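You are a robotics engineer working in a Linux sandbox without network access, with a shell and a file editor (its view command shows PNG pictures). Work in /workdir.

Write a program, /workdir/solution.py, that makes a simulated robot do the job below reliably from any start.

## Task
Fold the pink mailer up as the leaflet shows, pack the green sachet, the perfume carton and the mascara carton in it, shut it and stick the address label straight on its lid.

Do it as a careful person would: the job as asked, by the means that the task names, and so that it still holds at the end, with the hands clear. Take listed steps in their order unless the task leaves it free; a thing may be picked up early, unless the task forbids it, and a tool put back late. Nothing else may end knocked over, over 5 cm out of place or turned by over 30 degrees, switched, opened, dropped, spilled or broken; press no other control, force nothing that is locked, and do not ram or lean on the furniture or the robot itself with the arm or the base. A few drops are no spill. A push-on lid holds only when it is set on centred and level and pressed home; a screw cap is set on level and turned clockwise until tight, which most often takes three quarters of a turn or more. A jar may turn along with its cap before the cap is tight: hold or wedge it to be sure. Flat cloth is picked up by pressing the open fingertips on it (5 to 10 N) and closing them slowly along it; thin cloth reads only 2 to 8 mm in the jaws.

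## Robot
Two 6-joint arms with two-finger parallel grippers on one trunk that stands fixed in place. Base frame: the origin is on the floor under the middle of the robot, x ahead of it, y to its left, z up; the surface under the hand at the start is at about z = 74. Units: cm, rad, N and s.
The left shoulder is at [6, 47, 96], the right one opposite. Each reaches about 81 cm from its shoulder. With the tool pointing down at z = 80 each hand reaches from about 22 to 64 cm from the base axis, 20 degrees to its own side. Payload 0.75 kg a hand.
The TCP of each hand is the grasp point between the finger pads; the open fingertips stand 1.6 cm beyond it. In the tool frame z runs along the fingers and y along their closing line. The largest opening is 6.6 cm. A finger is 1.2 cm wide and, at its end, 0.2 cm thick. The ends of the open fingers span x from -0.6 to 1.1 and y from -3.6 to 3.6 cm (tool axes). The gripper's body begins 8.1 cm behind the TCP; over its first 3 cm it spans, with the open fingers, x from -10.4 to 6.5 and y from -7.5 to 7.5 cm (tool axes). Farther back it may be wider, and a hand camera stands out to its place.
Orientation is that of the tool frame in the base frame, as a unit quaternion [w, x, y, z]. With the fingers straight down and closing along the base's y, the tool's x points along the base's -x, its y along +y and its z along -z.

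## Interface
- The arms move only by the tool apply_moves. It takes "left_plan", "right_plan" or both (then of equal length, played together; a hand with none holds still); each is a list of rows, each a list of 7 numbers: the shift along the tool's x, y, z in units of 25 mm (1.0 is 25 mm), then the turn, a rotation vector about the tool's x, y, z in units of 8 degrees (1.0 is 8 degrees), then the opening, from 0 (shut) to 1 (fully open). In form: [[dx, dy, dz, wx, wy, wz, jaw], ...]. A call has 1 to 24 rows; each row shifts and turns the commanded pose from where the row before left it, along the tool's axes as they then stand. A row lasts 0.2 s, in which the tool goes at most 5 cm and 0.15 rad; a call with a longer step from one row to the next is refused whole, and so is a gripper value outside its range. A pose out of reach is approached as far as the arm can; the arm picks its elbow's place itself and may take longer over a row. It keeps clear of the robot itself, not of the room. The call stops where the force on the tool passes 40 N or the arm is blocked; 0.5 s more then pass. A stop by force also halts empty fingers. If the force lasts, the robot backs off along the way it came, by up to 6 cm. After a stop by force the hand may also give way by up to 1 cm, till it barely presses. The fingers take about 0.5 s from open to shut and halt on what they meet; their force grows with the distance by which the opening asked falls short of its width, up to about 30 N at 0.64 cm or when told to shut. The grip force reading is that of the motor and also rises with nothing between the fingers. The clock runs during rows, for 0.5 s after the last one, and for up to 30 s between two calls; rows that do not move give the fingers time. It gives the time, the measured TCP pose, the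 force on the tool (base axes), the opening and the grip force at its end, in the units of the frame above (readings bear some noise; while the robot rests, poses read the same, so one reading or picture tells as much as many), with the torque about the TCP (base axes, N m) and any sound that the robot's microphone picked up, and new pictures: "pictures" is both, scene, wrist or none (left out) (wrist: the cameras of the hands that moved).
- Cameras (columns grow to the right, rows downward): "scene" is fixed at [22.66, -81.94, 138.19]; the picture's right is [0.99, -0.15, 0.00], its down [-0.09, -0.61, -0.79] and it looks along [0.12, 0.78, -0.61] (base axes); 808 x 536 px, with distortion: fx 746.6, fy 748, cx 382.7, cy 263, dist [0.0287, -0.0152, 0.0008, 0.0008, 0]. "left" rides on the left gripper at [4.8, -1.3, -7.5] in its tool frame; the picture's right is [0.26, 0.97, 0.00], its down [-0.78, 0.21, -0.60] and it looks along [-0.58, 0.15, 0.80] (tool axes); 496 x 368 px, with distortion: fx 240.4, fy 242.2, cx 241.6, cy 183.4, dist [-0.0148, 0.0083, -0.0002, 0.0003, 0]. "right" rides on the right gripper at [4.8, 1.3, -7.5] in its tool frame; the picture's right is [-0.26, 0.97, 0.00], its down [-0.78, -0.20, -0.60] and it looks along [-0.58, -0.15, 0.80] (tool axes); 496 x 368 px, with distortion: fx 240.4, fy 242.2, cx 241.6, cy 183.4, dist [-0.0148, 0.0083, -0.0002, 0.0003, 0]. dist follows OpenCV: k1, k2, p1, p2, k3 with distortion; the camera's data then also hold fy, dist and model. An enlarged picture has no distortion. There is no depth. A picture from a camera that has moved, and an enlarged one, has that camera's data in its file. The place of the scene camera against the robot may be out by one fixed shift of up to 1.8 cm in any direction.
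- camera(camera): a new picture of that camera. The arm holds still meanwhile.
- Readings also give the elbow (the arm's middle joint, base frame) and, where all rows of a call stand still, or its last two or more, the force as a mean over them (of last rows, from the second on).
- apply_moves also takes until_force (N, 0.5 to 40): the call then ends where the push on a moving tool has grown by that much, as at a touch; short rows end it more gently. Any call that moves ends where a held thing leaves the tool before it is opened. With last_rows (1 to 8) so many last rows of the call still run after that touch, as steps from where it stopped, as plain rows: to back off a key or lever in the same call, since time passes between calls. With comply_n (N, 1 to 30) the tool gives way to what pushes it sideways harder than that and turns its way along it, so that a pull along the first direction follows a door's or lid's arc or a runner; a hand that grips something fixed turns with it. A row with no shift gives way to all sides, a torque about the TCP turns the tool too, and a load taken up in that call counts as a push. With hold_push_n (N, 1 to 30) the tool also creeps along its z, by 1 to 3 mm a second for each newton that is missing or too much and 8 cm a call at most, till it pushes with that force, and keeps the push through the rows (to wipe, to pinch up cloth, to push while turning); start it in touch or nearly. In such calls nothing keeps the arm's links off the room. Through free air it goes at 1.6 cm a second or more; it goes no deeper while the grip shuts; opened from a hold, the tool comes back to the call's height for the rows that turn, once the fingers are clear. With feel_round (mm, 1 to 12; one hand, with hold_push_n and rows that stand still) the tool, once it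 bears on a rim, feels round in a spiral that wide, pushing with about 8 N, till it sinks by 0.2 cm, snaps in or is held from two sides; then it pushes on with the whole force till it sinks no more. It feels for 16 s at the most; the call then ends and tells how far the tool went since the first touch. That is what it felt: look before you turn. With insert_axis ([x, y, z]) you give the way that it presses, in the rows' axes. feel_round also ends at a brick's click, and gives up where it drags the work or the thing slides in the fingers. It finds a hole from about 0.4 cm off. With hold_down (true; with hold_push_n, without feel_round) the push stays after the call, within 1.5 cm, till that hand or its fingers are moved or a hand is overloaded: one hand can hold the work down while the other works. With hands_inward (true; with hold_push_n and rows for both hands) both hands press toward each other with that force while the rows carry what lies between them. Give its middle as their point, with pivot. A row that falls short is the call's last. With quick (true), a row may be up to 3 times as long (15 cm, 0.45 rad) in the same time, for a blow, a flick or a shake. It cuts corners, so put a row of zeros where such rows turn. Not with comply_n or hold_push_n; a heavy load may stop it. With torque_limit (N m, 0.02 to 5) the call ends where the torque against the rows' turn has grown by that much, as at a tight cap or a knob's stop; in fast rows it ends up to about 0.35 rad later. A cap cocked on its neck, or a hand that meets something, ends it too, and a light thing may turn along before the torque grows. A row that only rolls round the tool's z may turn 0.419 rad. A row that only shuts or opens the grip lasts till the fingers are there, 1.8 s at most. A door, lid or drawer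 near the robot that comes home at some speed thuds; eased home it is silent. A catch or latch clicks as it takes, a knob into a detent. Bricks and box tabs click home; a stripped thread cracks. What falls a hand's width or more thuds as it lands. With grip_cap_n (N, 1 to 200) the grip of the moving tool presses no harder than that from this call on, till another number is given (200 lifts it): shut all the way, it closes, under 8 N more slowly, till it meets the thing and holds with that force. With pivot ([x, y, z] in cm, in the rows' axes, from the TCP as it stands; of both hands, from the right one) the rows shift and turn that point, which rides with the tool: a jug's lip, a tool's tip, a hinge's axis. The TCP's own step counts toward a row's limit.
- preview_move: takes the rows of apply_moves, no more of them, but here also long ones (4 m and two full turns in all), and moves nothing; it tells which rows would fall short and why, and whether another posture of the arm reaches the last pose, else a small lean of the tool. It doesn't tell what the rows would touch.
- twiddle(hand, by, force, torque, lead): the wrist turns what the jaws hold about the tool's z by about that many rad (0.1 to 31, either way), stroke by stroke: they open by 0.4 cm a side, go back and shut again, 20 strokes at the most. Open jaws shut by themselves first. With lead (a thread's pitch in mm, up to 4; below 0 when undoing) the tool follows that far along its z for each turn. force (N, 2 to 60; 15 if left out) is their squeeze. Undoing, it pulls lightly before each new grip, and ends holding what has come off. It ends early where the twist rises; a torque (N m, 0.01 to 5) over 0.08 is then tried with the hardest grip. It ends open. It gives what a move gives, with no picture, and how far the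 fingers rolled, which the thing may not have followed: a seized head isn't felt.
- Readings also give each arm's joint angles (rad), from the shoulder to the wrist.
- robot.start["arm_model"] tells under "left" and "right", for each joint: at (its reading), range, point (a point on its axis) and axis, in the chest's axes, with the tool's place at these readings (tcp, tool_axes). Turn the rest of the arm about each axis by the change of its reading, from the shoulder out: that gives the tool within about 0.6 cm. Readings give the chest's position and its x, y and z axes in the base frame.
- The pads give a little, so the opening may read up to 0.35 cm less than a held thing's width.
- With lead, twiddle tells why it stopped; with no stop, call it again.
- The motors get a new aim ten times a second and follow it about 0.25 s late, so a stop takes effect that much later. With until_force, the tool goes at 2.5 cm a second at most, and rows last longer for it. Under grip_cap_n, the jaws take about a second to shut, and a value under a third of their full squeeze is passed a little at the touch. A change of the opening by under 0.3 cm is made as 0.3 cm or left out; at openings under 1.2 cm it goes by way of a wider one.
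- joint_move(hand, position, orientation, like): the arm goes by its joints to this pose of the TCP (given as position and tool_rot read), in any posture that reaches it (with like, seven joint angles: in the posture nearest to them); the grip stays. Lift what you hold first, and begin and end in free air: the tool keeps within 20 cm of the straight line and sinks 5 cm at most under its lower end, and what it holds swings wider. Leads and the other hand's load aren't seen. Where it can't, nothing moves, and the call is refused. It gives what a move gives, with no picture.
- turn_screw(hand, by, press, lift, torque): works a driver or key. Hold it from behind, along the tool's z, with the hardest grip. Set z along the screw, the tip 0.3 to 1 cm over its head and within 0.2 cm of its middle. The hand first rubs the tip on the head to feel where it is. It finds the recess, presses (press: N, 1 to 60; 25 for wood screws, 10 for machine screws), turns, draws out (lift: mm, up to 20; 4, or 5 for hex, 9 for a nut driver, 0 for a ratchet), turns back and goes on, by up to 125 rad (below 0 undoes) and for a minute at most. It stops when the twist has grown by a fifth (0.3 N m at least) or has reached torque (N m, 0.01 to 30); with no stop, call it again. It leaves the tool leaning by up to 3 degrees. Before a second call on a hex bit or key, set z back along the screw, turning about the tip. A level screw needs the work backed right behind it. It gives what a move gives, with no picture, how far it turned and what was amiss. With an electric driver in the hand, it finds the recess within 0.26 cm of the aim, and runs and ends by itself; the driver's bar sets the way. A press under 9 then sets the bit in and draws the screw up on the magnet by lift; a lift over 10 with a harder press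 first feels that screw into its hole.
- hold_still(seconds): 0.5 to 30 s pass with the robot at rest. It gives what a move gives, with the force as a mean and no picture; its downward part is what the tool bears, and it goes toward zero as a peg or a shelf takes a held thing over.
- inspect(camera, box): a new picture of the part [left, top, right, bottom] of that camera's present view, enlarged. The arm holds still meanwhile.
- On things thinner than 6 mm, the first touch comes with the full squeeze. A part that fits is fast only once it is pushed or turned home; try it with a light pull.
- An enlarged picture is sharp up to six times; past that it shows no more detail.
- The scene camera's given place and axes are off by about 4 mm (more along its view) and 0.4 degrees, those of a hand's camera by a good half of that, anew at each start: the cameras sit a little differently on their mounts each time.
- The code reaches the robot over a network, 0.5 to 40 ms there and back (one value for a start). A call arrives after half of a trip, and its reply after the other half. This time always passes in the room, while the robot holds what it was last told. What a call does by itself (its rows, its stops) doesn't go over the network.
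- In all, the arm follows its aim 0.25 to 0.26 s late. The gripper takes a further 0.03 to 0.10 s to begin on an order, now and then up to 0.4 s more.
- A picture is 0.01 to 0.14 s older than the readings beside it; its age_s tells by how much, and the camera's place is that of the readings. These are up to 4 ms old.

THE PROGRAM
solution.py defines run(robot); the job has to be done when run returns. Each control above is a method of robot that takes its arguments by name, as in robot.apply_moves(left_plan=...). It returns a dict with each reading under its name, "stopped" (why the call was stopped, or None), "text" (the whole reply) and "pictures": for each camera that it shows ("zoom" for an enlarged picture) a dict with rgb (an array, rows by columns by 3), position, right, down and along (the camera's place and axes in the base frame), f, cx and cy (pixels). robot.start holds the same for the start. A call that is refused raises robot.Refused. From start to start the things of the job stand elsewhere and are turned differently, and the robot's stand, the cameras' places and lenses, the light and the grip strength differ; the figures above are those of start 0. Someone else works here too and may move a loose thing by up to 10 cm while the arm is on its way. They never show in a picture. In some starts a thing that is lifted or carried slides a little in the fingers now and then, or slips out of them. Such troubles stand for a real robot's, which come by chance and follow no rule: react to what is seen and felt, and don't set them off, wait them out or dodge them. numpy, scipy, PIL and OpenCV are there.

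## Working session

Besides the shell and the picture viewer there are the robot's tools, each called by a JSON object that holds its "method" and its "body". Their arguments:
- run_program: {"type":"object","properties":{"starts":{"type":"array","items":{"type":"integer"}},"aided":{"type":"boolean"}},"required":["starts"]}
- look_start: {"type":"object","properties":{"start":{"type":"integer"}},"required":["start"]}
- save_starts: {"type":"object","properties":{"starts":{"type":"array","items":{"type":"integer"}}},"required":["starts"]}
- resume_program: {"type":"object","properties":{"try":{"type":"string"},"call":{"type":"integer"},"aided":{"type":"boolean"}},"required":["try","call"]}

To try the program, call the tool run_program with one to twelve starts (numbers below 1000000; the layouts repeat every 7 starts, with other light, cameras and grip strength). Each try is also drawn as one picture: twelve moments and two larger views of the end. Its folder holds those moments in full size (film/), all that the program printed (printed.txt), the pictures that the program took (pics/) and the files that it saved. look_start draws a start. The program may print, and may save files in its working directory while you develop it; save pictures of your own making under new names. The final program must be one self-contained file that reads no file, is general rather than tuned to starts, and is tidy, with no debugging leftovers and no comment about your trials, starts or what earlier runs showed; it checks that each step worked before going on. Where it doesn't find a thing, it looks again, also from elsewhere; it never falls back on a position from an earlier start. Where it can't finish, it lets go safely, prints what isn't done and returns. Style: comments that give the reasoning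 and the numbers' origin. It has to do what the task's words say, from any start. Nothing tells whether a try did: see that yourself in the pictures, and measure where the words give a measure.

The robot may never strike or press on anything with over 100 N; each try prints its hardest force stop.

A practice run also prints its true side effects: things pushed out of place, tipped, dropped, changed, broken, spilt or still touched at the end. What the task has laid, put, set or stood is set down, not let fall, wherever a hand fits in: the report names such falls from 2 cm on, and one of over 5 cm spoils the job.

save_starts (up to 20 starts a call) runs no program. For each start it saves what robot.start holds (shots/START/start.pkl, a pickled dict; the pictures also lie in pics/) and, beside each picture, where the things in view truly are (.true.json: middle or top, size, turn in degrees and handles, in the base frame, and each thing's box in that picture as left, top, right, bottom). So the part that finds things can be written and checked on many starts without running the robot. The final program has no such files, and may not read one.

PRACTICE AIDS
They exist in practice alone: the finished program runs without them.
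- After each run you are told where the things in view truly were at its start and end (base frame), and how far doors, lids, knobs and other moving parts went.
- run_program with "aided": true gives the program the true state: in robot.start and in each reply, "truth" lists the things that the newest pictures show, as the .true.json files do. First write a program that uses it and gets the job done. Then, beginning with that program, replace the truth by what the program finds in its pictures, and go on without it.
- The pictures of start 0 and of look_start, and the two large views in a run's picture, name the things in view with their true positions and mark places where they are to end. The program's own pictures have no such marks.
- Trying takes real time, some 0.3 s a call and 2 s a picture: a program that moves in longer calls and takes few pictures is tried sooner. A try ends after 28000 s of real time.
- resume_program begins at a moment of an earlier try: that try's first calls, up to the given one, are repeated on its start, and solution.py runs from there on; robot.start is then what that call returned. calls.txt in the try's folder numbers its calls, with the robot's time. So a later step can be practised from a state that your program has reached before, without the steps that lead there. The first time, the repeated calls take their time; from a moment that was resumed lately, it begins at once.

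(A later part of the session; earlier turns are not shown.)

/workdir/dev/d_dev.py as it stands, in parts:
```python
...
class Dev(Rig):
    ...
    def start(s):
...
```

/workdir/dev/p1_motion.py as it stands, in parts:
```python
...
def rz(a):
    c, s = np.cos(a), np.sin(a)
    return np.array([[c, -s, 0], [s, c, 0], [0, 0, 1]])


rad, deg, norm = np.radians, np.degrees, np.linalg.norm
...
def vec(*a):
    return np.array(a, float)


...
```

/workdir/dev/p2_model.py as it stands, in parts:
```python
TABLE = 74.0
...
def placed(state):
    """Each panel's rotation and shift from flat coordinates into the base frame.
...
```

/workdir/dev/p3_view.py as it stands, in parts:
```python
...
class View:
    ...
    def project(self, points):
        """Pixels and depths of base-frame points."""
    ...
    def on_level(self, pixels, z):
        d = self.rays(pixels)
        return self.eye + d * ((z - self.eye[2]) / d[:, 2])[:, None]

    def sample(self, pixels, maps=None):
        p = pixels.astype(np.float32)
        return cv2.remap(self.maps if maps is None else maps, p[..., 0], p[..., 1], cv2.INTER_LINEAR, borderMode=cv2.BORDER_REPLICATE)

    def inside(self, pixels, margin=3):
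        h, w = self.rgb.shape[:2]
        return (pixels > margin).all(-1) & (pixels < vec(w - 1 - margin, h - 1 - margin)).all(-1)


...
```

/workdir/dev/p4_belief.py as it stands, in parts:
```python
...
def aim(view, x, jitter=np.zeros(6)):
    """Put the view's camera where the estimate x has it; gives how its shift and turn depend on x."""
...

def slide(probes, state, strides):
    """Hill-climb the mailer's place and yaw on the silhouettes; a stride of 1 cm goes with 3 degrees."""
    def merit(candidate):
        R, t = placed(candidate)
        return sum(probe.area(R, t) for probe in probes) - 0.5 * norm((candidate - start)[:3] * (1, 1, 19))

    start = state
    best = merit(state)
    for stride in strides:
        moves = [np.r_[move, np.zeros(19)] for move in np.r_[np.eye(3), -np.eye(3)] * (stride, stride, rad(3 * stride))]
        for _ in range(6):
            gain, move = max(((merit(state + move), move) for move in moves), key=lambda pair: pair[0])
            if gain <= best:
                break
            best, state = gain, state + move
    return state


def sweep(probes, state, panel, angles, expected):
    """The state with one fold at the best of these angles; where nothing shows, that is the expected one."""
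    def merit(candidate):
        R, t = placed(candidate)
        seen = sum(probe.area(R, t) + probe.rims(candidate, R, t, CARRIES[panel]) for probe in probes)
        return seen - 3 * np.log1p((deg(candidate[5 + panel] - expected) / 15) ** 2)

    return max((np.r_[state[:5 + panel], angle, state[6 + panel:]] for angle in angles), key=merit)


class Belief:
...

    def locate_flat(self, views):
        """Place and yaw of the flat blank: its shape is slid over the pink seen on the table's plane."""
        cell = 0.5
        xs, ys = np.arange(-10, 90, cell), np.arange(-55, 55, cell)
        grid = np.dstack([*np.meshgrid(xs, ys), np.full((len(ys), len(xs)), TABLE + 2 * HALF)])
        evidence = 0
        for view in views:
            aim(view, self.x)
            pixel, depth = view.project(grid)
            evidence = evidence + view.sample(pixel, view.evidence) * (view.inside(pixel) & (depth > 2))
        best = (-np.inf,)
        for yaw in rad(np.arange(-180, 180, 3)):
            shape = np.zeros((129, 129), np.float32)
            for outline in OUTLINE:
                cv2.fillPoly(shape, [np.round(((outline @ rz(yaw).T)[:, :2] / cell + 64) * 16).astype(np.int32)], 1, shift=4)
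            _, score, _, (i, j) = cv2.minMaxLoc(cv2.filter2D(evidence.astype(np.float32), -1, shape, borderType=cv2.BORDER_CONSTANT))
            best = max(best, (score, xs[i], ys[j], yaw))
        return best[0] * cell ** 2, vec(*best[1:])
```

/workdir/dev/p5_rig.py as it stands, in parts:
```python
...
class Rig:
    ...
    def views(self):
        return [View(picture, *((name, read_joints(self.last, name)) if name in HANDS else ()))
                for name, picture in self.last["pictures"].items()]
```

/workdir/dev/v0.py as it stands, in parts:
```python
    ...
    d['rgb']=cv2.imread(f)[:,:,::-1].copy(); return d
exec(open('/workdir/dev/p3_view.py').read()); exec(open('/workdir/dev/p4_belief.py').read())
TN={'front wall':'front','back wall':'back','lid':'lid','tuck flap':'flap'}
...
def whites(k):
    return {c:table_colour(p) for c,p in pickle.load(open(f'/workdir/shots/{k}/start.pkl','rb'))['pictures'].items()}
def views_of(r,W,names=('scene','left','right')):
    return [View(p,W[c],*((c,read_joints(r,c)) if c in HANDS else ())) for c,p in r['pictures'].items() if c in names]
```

View /workdir/dev/m.png

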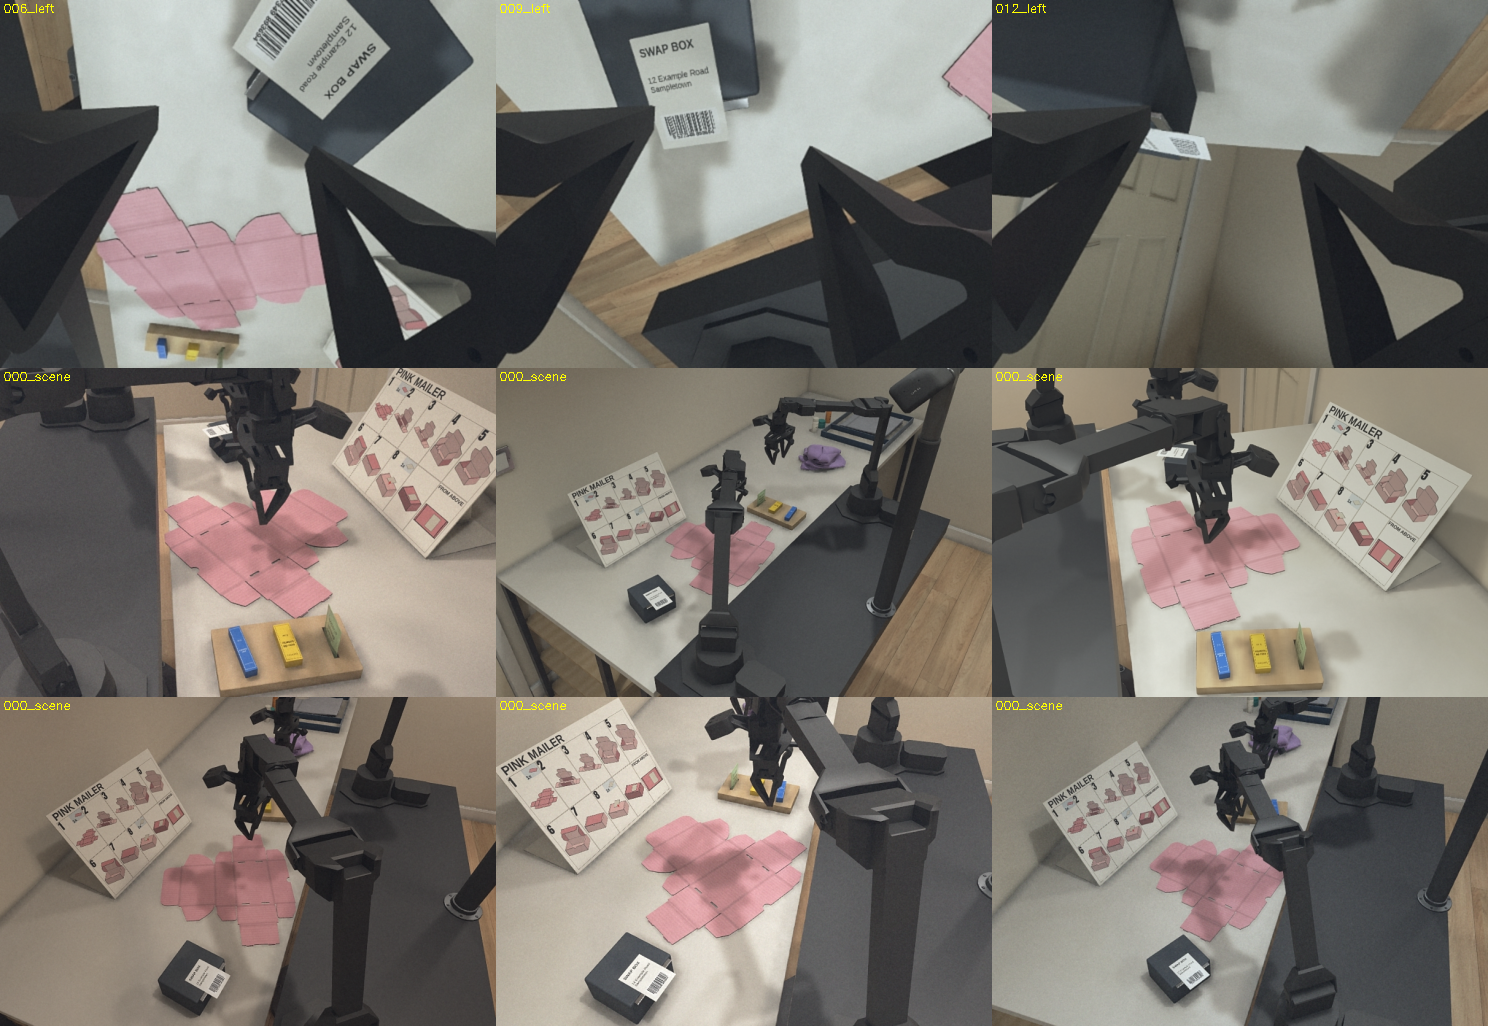

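```bash
cd /workdir; cut -c1-170 runs/061_start1/printed.txt | head -32; for s in 031_start1 031_start2 026_start0 026_start5; do grep -oh ' [lr] [^;]*w0\.[0-9]/[0-9]*' runs/$s/printed.txt | awk '{print $1,$NF}' | sort | uniq -c | sort -rn | head -5 | tr '\n' ';'; echo; done; ls runs/061_start1/pics | grep png | tr '\n' ' '
```

```text
resume 0.05 lid2
215 479.8 r 5.0 20.2 18.1 F 5 -4 -1 w6.5/0; F=89 B=91 Lid=92 Flap=88 Lo=90 Lt=82 Li=98 Lfe?90 Lbe?90 Lw?103 Ro=90 Rt=82 Ri=97 Rfe=90 Rbe?90 Rw?103 | 36.0 0.3 -7.5
216 485.1 l -6.5 39.3 7.9 F -2 -1 3 w5.1/0;  | 36.0 0.3 -7.4
217 486.0 l -4.8 38.8 7.8 F -4 -1 3 w5.1/0;  | 36.0 0.3 -7.4
    address label ([39.2, 38.8, 81.5], -110.0, 0, [6.0, 8.5, 0.0], [81.4, 81.6]) tip [37.2  39.31 81.83]
219 488.4 l -4.7 38.7 8.4 F 1 2 0 w0.0/24;  | 36.0 0.3 -7.4
    address label ([39.4, 38.7, 82.5], -109.0, 2, [6.0, 8.5, 0.0], [81.5, 83.5]) tip [37.31 39.26 82.37]
221 491.6 l -1.3 38.1 18.7 F 6 2 -2 w0.0/24;  | 36.0 0.3 -7.4
    address label ([41.7, 37.9, 90.8], -110.0, 49, [6.0, 8.5, 0.0], [87.6, 94.0]) tip [40.56 38.13 92.73]
== mark take call 222 t 491.6
223 495.0 l -0.4 -1.6 13.5 F 1 -0 3 w0.0/24;  | 36.0 0.3 -7.5
    address label ([37.3, -1.0, 85.2], -97.0, 51, [6.0, 8.5, 0.0], [82.0, 88.5]) tip [36.11 -1.34 87.49]
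225 496.8 l -2.0 -1.6 9.3 F 2 -1 3 w0.0/24;  | 36.0 0.3 -7.5
    address label ([36.7, -0.9, 82.5], -97.0, 24, [6.0, 8.5, 0.0], [80.6, 84.4]) tip [34.54 -1.08 83.31]
227 501.5 r 3.4 2.0 6.7 F 1 2 12 w0.0/19;  | 36.0 0.4 -7.5
    address label ([36.6, -0.8, 82.3], -97.0, 36, [6.0, 8.5, 0.0], [80.4, 84.2]) tip [34.55 -1.01 83.19]
229 502.9 l -2.0 -1.5 9.0 F 3 -2 -4 w1.4/0;  | 36.0 0.4 -7.7
    address label ([36.3, -0.7, 82.0], -98.0, 26, [6.0, 8.5, 0.0], [80.4, 83.6]) tip [34.58 -0.93 82.99]
231 504.1 l -3.4 -1.7 9.0 F 4 -4 -5 w1.4/0;  | 36.0 0.4 -7.7
    address label ([36.1, -0.7, 81.6], -98.0, 17, [6.0, 8.5, 0.0], [80.4, 82.8]) tip [33.15 -0.98 83.04]
233 505.3 l -5.0 -1.7 8.9 F 5 -4 -5 w1.4/0;  | 36.0 0.4 -7.7
    address label ([35.9, -0.6, 80.6], -98.0, 0, [6.0, 8.5, 0.0], [80.3, 81.0]) tip [31.56 -0.74 82.87]
235 506.7 l -7.0 -1.7 9.3 F 3 -4 -6 w1.4/0;  | 36.0 0.4 -7.7
    address label ([35.9, -0.6, 80.6], -98.0, 1, [6.0, 8.5, 0.0], [80.2, 81.0]) tip [29.51 -0.49 83.34]
237 510.9 l -10.7 8.0 16.0 F 3 -3 -5 w1.4/0; r 2.9 4.0 6.5 F -2 3 14 w0.0/19;  | 36.2 0.6 -7.9
    address label ([36.1, -0.4, 80.4], -98.0, 2, [6.0, 8.5, 0.0], [80.2, 80.6]) tip [27.17  9.65 90.  ]
239 514.6 r 0.1 4.0 6.4 F 1 2 14 w0.0/19;  | 36.3 0.7 -7.8
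    address label ([36.2, -0.3, 80.4], -98.0, 2, [6.0, 8.5, 0.0], [80.2, 80.6]) tip [27.22  9.69 90.  ]
241 518.2 r -2.7 3.9 6.3 F 1 2 13 w0.0/19;  | 36.4 0.8 -8.2
    address label ([36.3, -0.2, 80.4], -99.0, 2, [6.0, 8.5, 0.0], [80.2, 80.6]) tip [27.18  9.73 90.01]
243 520.0 r -2.9 5.0 15.3 F 4 -5 -3 w0.0/19; F=89 B=91 Lid=92 Flap=88 Lo?90 Lt=82 Li?98 Lfe=90 Lbe?90 Lw?103 Ro=90 Rt=82 Ri=97 Rfe=90 Rbe?90 Rw=103 | 36.4 0.8 -7.9
    address label ([36.3, -0.1, 80.4], -99.0, 2, [6.0, 8.5, 0.0], [80.2, 80.6]) tip [27.18  9.73 90.01]




272_left.png 272_right.png 272_scene.png 276_zoom.png 278_zoom.png 280_zoom.png 282_zoom.png 284_zoom.png 286_zoom.png 289_zoom.png 291_zoom.png 293_zoom.png 295_zoom.png 297_zoom.png 299_zoom.png 301_zoom.png 302_left.png 302_right.png 302_scene.png 303_zoom.png 
```

```bash
cd /workdir/dev; cat > t17.py <<'EOF'
exec(open('v0.py').read())
def masks(v):
    r,g,b=np.moveaxis(v.tone,2,0)
    return (g>1.06*r)&(g>1.13*b)&(g>.2),(b<.55*g)&(g>.66*r)&(g>.2),(b>1.4*r)&(b>1.15*g)&(b>.3)
ims=[]
def show(v,crop=None):
    im=v.rgb[:,:,::-1].copy()//2
    for m,c in zip(masks(v),((0,255,0),(0,255,255),(255,80,0))): im[m]=c
    im[v.tone.min(2)>1.08]=255
    if crop is not None:
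        c=np.clip(v.project(crop)[0].astype(int),(100,75),(708,461)); im=im[c[1]-75:c[1]+75,c[0]-100:c[0]+100]
    ims.append(cv2.resize(im,(330,245),interpolation=cv2.INTER_AREA))
for k in (0,1,2,3,5,8,11,12):
    r=pickle.load(open(f'/workdir/shots/{k}/start.pkl','rb')); W=whites(k)
    show(views_of(r,W,('right',))[0]); 
for k in (0,1,2,3): show(views_of(pickle.load(open(f'/workdir/shots/{k}/start.pkl','rb')),whites(k),('scene',))[0],vec(40,-33,77))
for n in (171,174,179,180,183,185,188,195):
    show(views_of(pickle.load(open(f'/workdir/runs/062_start1/pic{n}.pkl','rb')),whites(1),('right',))[0])
cv2.imwrite('m.png',np.vstack([np.hstack(ims[i:i+4]) for i in range(0,20,4)]))
EOF
python t17.py
```

```text
(no output)
```

View /workdir/dev/m.png

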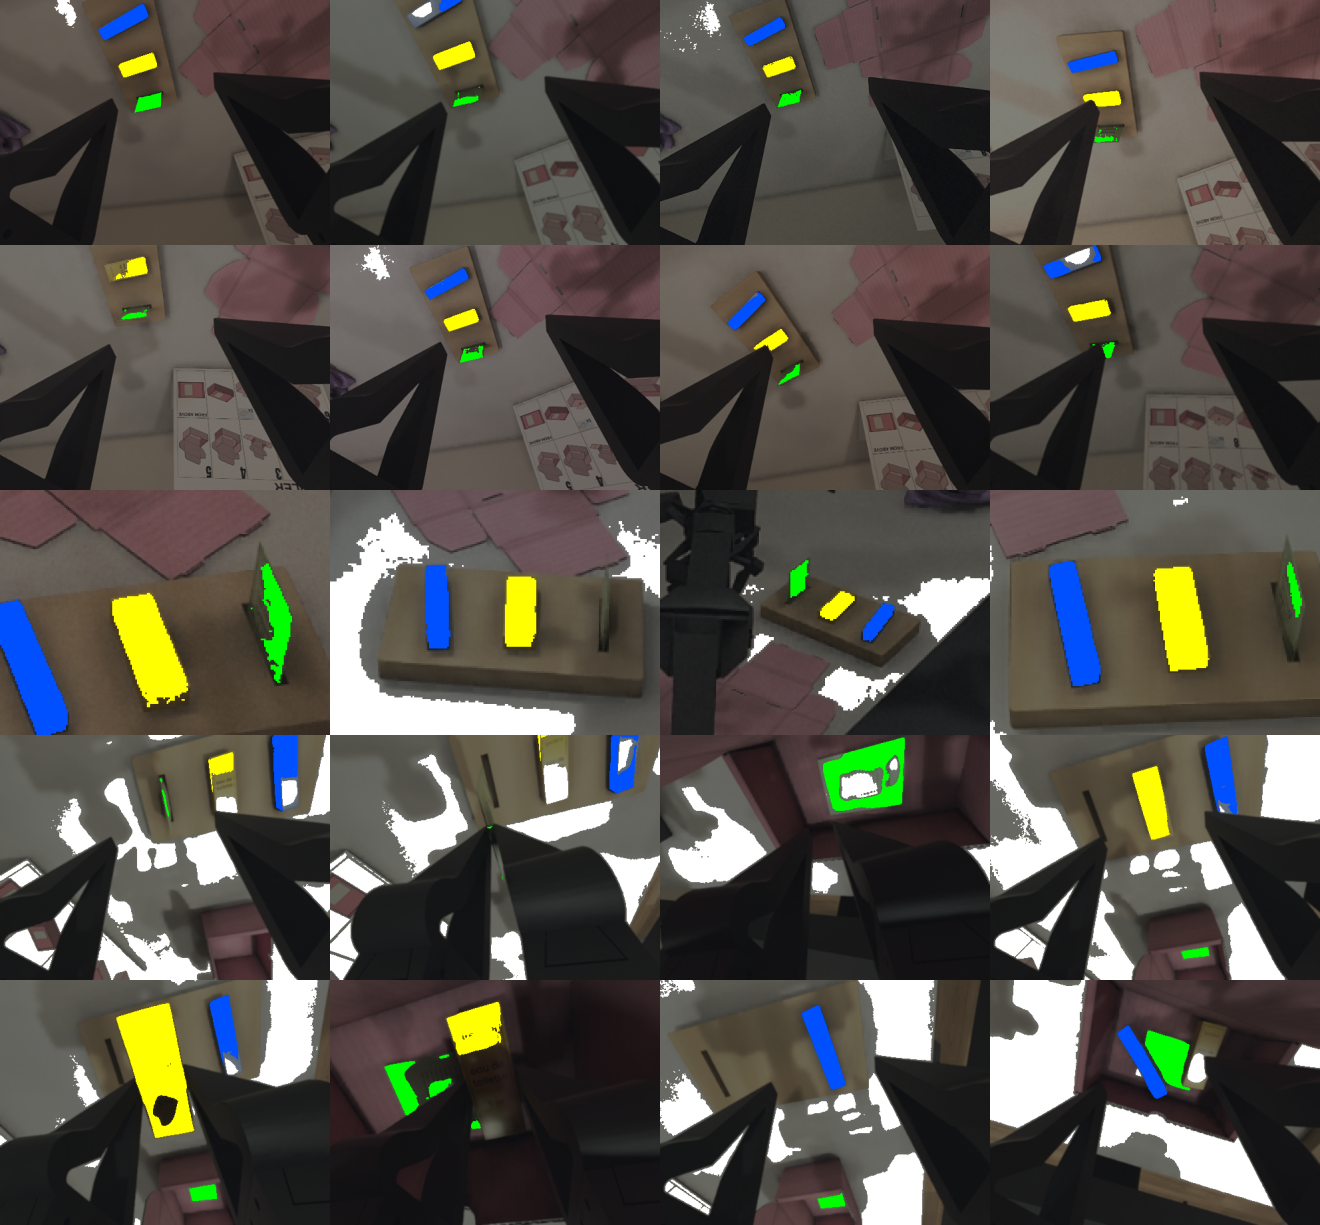

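```bash
cd /workdir/dev; cat > t18.py <<'EOF'
exec(open('v0.py').read())
im=np.full((700,1400,3),255,np.uint8)
def add(v,box,col,n=1500):
    T=v.tone[box[1]:box[3],box[0]:box[2]].reshape(-1,3)+.04; T=T[np.random.permutation(len(T))[:n]]
    a,b,l=np.log(T[:,0]/T[:,1]),np.log(T[:,2]/T[:,1]),T.max(1)
    for x,y,z in zip(a,b,l):
        cv2.circle(im,(int(350+x*400),int(300-y*300)),1,col,-1); cv2.circle(im,(int(750+z*400),int(300-y*300)),1,col,-1)
for k in range(14):
    r=pickle.load(open(f'/workdir/shots/{k}/start.pkl','rb')); W=whites(k)
    for c in ('scene','right'):
        v=views_of(r,W,(c,))[0]; m=cv2.GaussianBlur(v.tone,(0,0),1)
        r_,g,b=np.moveaxis(v.tone,2,0); y=np.argwhere((b<.55*g)&(g>.66*r_)&(g>.2))
        if len(y)>100:
            cy,cx=np.median(y,0).astype(int); add(v,(max(cx-60,0),max(cy-60,0),cx+60,cy+60),(200,0,0) if c=='scene' else (0,120,0))
for n in (171,174,180,183,188):
    v=views_of(pickle.load(open(f'/workdir/runs/062_start1/pic{n}.pkl','rb')),whites(1),('right',))[0]; add(v,(190,0,460,110),(0,0,220),3000)
for x in np.arange(-.8,.81,.2): cv2.putText(im,'%.1f'%x,(int(340+x*400),690),0,.4,(0,0,0)); cv2.line(im,(int(350+x*400),0),(int(350+x*400),680),(200,200,200))
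for x in np.arange(0,1.5,.2): cv2.putText(im,'%.1f'%x,(int(740+x*400),690),0,.4,(0,0,0))
for y in np.arange(-1.2,.9,.2): cv2.putText(im,'%.1f'%y,(0,int(300-y*300)),0,.4,(0,0,0)); cv2.line(im,(30,int(300-y*300)),(1400,int(300-y*300)),(200,200,200))
cv2.imwrite('m.png',im)
EOF
python t18.py
```

```text
(no output)
```

View /workdir/dev/m.png

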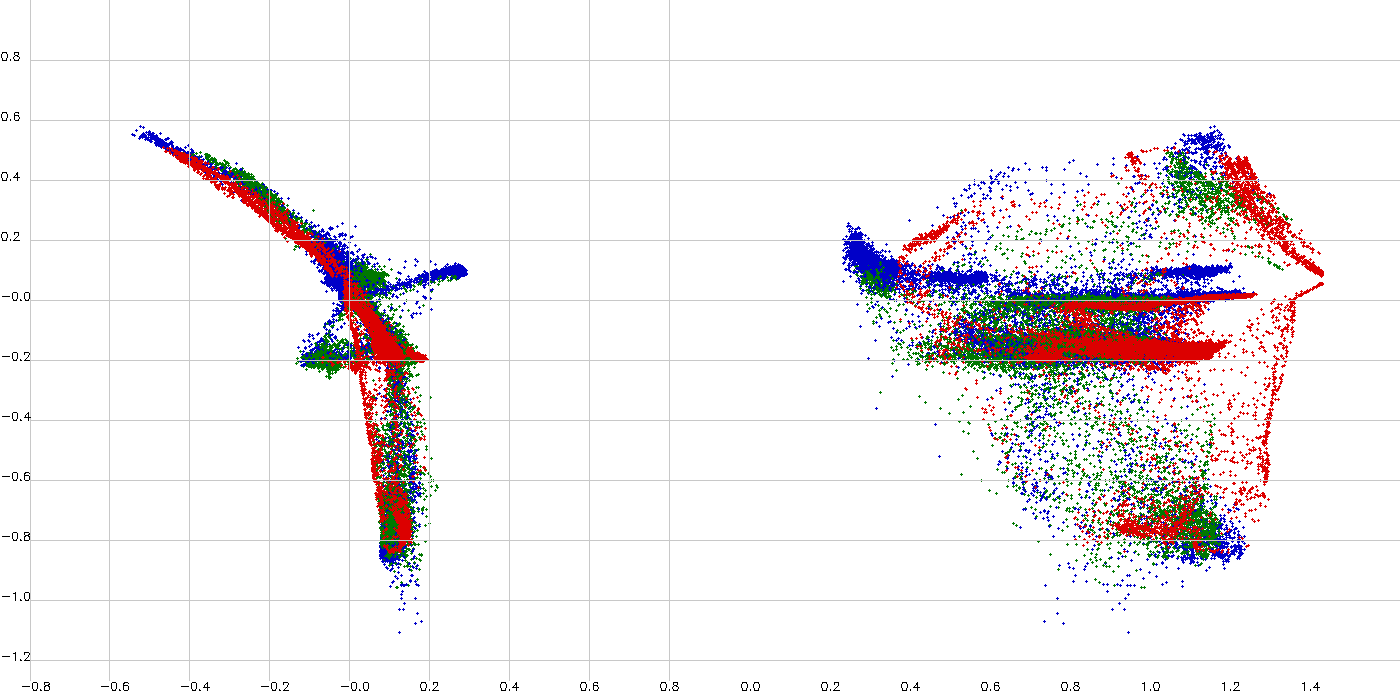

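```bash
cd /workdir/dev; python - <<'EOF'
s=open('p4_belief.py').read()
a=s.index('def slide('); b=s.index('def sweep(')
s=s[:a]+'''def climb(merit, start, strides):
    """Hill-climb on x, y and yaw, the first three numbers; a stride of 1 cm goes with 3 degrees."""
    best = merit(start)
    for stride in strides:
        moves = np.r_[np.eye(3, len(start)), -np.eye(3, len(start))] * stride
        moves[:, 2] *= rad(3)
        for _ in range(8):
            merits = [merit(start + move) for move in moves]
            if max(merits) <= best:
                break
            best, start = max(merits), start + moves[np.argmax(merits)]
    return best, start


def slide(probes, state, strides):
    """The state moved over the table to where its silhouettes fit best."""
    def merit(candidate):
        R, t = placed(candidate)
        return sum(probe.area(R, t) for probe in probes) - 0.5 * norm((candidate - state)[:3] * (1, 1, 19))

    return climb(merit, state, strides)[1]


def best_match(views, maps, level, shapes):
    """Score (cm^2) and x, y, yaw of the best fit of flat (outline, weight) shapes to maps seen on a level plane."""
    cell, half = 0.5, 64
    xs, ys = np.arange(-10, 90, cell), np.arange(-65, 65, cell)
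    grid = np.dstack([*np.meshgrid(xs, ys), np.full((len(ys), len(xs)), TABLE + level)])
    evidence = np.zeros(grid.shape[:2], np.float32)
    for view, image in zip(views, maps):
        pixel, depth = view.project(grid)
        evidence += view.sample(pixel, image) * (view.inside(pixel) & (depth > 2))
    best = (-np.inf,)
    for yaw in rad(np.arange(-180, 180, 4)):
        pattern = np.zeros((2 * half + 1, 2 * half + 1), np.float32)
        for outline, weight in shapes:
            cv2.fillPoly(pattern, [np.round(((outline @ rz(yaw).T)[:, :2] / cell + half) * 16).astype(np.int32)], weight, shift=4)
        _, score, _, (i, j) = cv2.minMaxLoc(cv2.filter2D(evidence, -1, pattern, borderType=cv2.BORDER_CONSTANT))
        best = max(best, (score, xs[i], ys[j], yaw))
    return best[0] * cell ** 2, vec(*best[1:])


'''+s[b:]
s=s[:s.index('    def locate_flat')].rstrip()+'\n'
open('p4_belief.py','w').write(s)
EOF
cat > p4b_things.py <<'EOF'


BLOCK_TOP, FEEDER_TOP, LID_TOP = 2.4, 7.5, 6.5      # heights above the table
LABEL_LENGTH, LABEL_WIDTH, LABEL_OVERHANG = 8.5, 6.0, 2.8

# tint tells a good's colour from log(R / G) and log(B / G), which are (0.11, -0.16) on the wooden block.
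# shapes lists how it may be met: (width between the jaws, length, height) and the level that it rises from.
Good = namedtuple("Good", "name tint shapes")
SACHET = Good("green sachet", lambda a, b: (a + 0.35 * b < -0.04) & (a < 0.03) & (b < -0.08) & (b > -0.45),
              [((0.5, 6, 6), BLOCK_TOP), ((6, 8, 0.6), BLOCK_TOP), ((6, 8, 0.6), 0)])
PERFUME = Good("perfume carton", lambda a, b: (b < -0.36) & (a > -0.02) & (a < 0.45),
               [((2.8, 7.5, 1.7), BLOCK_TOP), ((2.8, 7.5, 1.7), 0)])
MASCARA = Good("mascara carton", lambda a, b: (b - a > 0.3) & (a < -0.08),
               [((2, 9, 1.7), BLOCK_TOP), ((2, 9, 1.7), 0)])
Sight = namedtuple("Sight", "top yaw size")        # middle of the upper face, direction of the width, shape


def good_evidence(view, good):
    """1 on the good's colour and -1 on wood and card. Grey counts little: it may be glare on the good itself."""
    log = np.log(cv2.GaussianBlur(view.tone, (0, 0), 0.7) + 0.04)
    a, b = log[..., 0] - log[..., 1], log[..., 2] - log[..., 1]
    ground = (np.hypot(a - 0.11, b + 0.16) < 0.08) | view.pink
    return np.where(good.tint(a, b), 1, np.where(ground, -1, -0.3)) * (view.tone.max(2) > 0.38)


def within_outline(view, image, corners):
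    """The sum of an image over the silhouette of a convex body, and the number of pixels in that."""
    pixel, depth = view.project(corners)
    low, high = (np.clip(end, 0, image.shape[::-1]).astype(int) for end in (pixel.min(0), pixel.max(0) + 2))
    if depth.min() < 1 or (high <= low).any():
        return 0.0, 0
    mask = np.zeros((high - low)[::-1], np.uint8)
    cv2.fillConvexPoly(mask, cv2.convexHull(np.round((pixel - low) * 16).astype(np.int32)), 1, shift=4)
    return (image[low[1]:high[1], low[0]:high[0]] * mask).sum(), mask.sum()


def locate_good(views, good, shapes=None):
    """Where a good lies, or None. The first view proposes places, and all views judge the silhouettes."""
    maps = [good_evidence(view, good) for view in views]
    _, _, stats, middles = cv2.connectedComponentsWithStats((maps[0] > 0).astype(np.uint8))
    blobs = [i for i in np.argsort(-stats[:, cv2.CC_STAT_AREA]) if i and stats[i, cv2.CC_STAT_AREA] > 40][:3]
    best, sight = 0, None
    for blob, (size, level) in product(blobs, shapes or good.shapes):
        box = np.array(list(product((-0.5, 0.5), (-0.5, 0.5), (0, 1)))) * size

        def sums(pose):
            corners = box @ rz(pose[2]).T + (*pose[:2], TABLE + level)
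            return np.array([within_outline(view, image, corners) for view, image in zip(views, maps)])

        def merit(pose):
            return sums(pose)[:, 0].sum()

        x, y, _ = views[0].on_level(middles[blob], TABLE + level + 0.7 * size[2])[0]
        if not (19 < x < 66 and -60 < y < 25):      # the part of the table that the right hand reaches
            continue
        turns = [climb(merit, vec(x, y, yaw), (0.8,)) for yaw in rad(np.arange(-80, 90, 20))]
        score, pose = climb(merit, max(turns, key=lambda turn: turn[0])[1], (2, 1, 0.5, 0.25, 0.1))
        agreement, area = sums(pose)[0]
        if score > best and agreement > 0.2 * area > 0:
            yaw = (pose[2] + np.pi / 2) % np.pi - np.pi / 2
            best, sight = score, Sight(vec(*pose[:2], TABLE + level + size[2]), yaw, size)
    return sight


def rectangle(near, far, half_width):
    return np.array([(near, -half_width, 0), (far, -half_width, 0), (far, half_width, 0), (near, half_width, 0)], float)


def fit_label(views, maps, level, border, start=None):
    """Share of a perfect match, and x, y, yaw of the label, from maps that are 1 on it and -1 on what it lies on.

    border is a rectangle of that ground round the label's middle."""
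    label = rectangle(-LABEL_LENGTH / 2, LABEL_LENGTH / 2, LABEL_WIDTH / 2)
    if start is None:
        start = best_match(views, maps, level, [(border, -1), (label, 0.5)])[1]
    grid = np.array(list(product(np.arange(-7.1, 7.2, 0.2), np.arange(-5.1, 5.2, 0.2), [0])))
    on_label, on_border = (((grid >= shape.min(0)) & (grid <= shape.max(0))).all(1) for shape in (label, border))
    on_border &= ~on_label
    weight = np.where(on_label, 1.0, -1.0)[on_label | on_border]
    grid = grid[on_label | on_border]

    def seen(pose):
        points = grid @ rz(pose[2]).T + (*pose[:2], TABLE + level)
        pixels = [view.project(points)[0][None] for view in views]
        return weight * np.mean([(view.sample(p, image) * view.inside(p))[0] for view, image, p in zip(views, maps, pixels)], axis=0)

    pose = climb(lambda pose: seen(pose).sum(), start, (1, 0.5, 0.25, 0.1))[1]
    return min(seen(pose)[weight > 0].mean(), seen(pose)[weight < 0].mean()), pose


def locate_label(view, fingers):
    """The label is a pale patch with the dark feeder on three sides; yaw points away from its free end."""
    bright = cv2.morphologyEx(view.tone.mean(2), cv2.MORPH_CLOSE, np.ones((5, 5), np.uint8))      # wipes out the print
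    image = (np.clip((bright - 0.6) / 0.15, -1, 1) * ~fingers).astype(np.float32)
    border = rectangle(LABEL_OVERHANG + 0.4 - LABEL_LENGTH / 2, LABEL_LENGTH / 2 + 2, LABEL_WIDTH / 2 + 1.6)
    share, pose = fit_label([view], [image], FEEDER_TOP, border)
    return pose if share > 0.55 else None
EOF
sed -i "s#exec(open('/workdir/dev/p4_belief.py').read())#exec(open('/workdir/dev/p4_belief.py').read()); exec(open('/workdir/dev/p4b_things.py').read())#" v0.py
cat > t19.py <<'EOF'
exec(open('v0.py').read())
def go(run,ns,k):
  W=whites(k)
  for n in ns:
    r=pickle.load(open(f'/workdir/runs/{run}/pic{n:03d}.pkl','rb')); V=views_of(r,W,('right',))+views_of(r,W,('scene',))
    for v in V: aim(v,r['x'])
    for g in (SACHET,PERFUME,MASCARA):
        t0=time.time(); s=locate_good(V,g); t=[t for t in r['truth'] if t['name']==g.name]
        if t: t=t[0]; print(n,g.name[:7],'%.1fs'%(time.time()-t0),t['centre'],s and ((s.top-vec(*t['centre'][:2],t['foot_top_z'][1])-r['shift']*(1,1,0)),round(deg(s.yaw)-t['yaw']-90,1),s.size))
go('062_start1',(171,180,188),1); go('058_start1',(4,6),1)
W=whites(1); F=np.ones((368,496),bool)
for n in (1,2): F&=views_of(pickle.load(open(f'/workdir/runs/058_start1/pic{n:03d}.pkl','rb')),W,('left',))[0].robot>0
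for n in (2,4,6,8):
    r=pickle.load(open(f'/workdir/runs/058_start1/pic{n:03d}.pkl','rb')); v=views_of(r,W,('left',))[0]; aim(v,r['x']); t0=time.time()
    p=locate_label(v,F); print(n,p if p is None else (p[:2]-r['shift'][:2]-(39.2,38.8),deg(p[2])),time.time()-t0)
EOF
python t19.py
```

```text
171 green s 0.4s [48.2, -32.6, 78.4] (array([-0.24, -0.31,  0.  ]), np.float64(-1.1), (0.5, 6, 6))
171 perfume 0.1s [40.7, -32.4, 77.2] (array([-0.1 , -0.23,  0.  ]), np.float64(-1.0), (2.8, 7.5, 1.7))
171 mascara 0.1s [33.2, -32.3, 77.2] (array([ 0.13, -1.33,  0.  ]), np.float64(-1.3), (2, 9, 1.7))
180 green s 0.1s [39.5, -2.6, 74.6] None
180 perfume 0.1s [40.7, -32.4, 77.2] (array([-0.2 , -0.25,  0.  ]), np.float64(-0.5), (2.8, 7.5, 1.7))
180 mascara 0.1s [33.2, -32.3, 77.2] (array([-0.1 , -0.11,  0.  ]), np.float64(-0.7), (2, 9, 1.7))
188 green s 0.1s [39.6, -2.5, 74.8] None
188 perfume 0.0s [40.7, -6.0, 75.5] None
188 mascara 0.1s [33.2, -32.3, 77.2] (array([-0.15, -0.15,  0.  ]), np.float64(0.2), (2, 9, 1.7))
4 green s 0.2s [48.2, -32.6, 78.4] (array([-0.17, -0.26,  0.  ]), np.float64(-2.8), (0.5, 6, 6))
4 perfume 0.1s [40.7, -32.4, 77.2] (array([-0.2 , -0.25,  0.  ]), np.float64(0.7), (2.8, 7.5, 1.7))
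4 mascara 0.1s [33.2, -32.3, 77.2] (array([-0.13, -0.12,  0.  ]), np.float64(0.4), (2, 9, 1.7))
6 green s 0.0s [48.2, -32.6, 78.4] None
6 perfume 0.1s [40.7, -32.4, 77.2] (array([ 0.06, -0.21,  0.  ]), np.float64(0.5), (2.8, 7.5, 1.7))
6 mascara 0.1s [33.2, -32.3, 77.2] (array([ 0.15, -0.25,  0.  ]), np.float64(0.2), (2, 9, 1.7))
2 None 0.2758052349090576
4 (array([ 0.03, -0.06]), np.float64(-19.300000000000004)) 0.2543191909790039
6 (array([0.03, 0.04]), np.float64(-21.699999999999996)) 0.26414036750793457
8 None 0.2587623596191406
```

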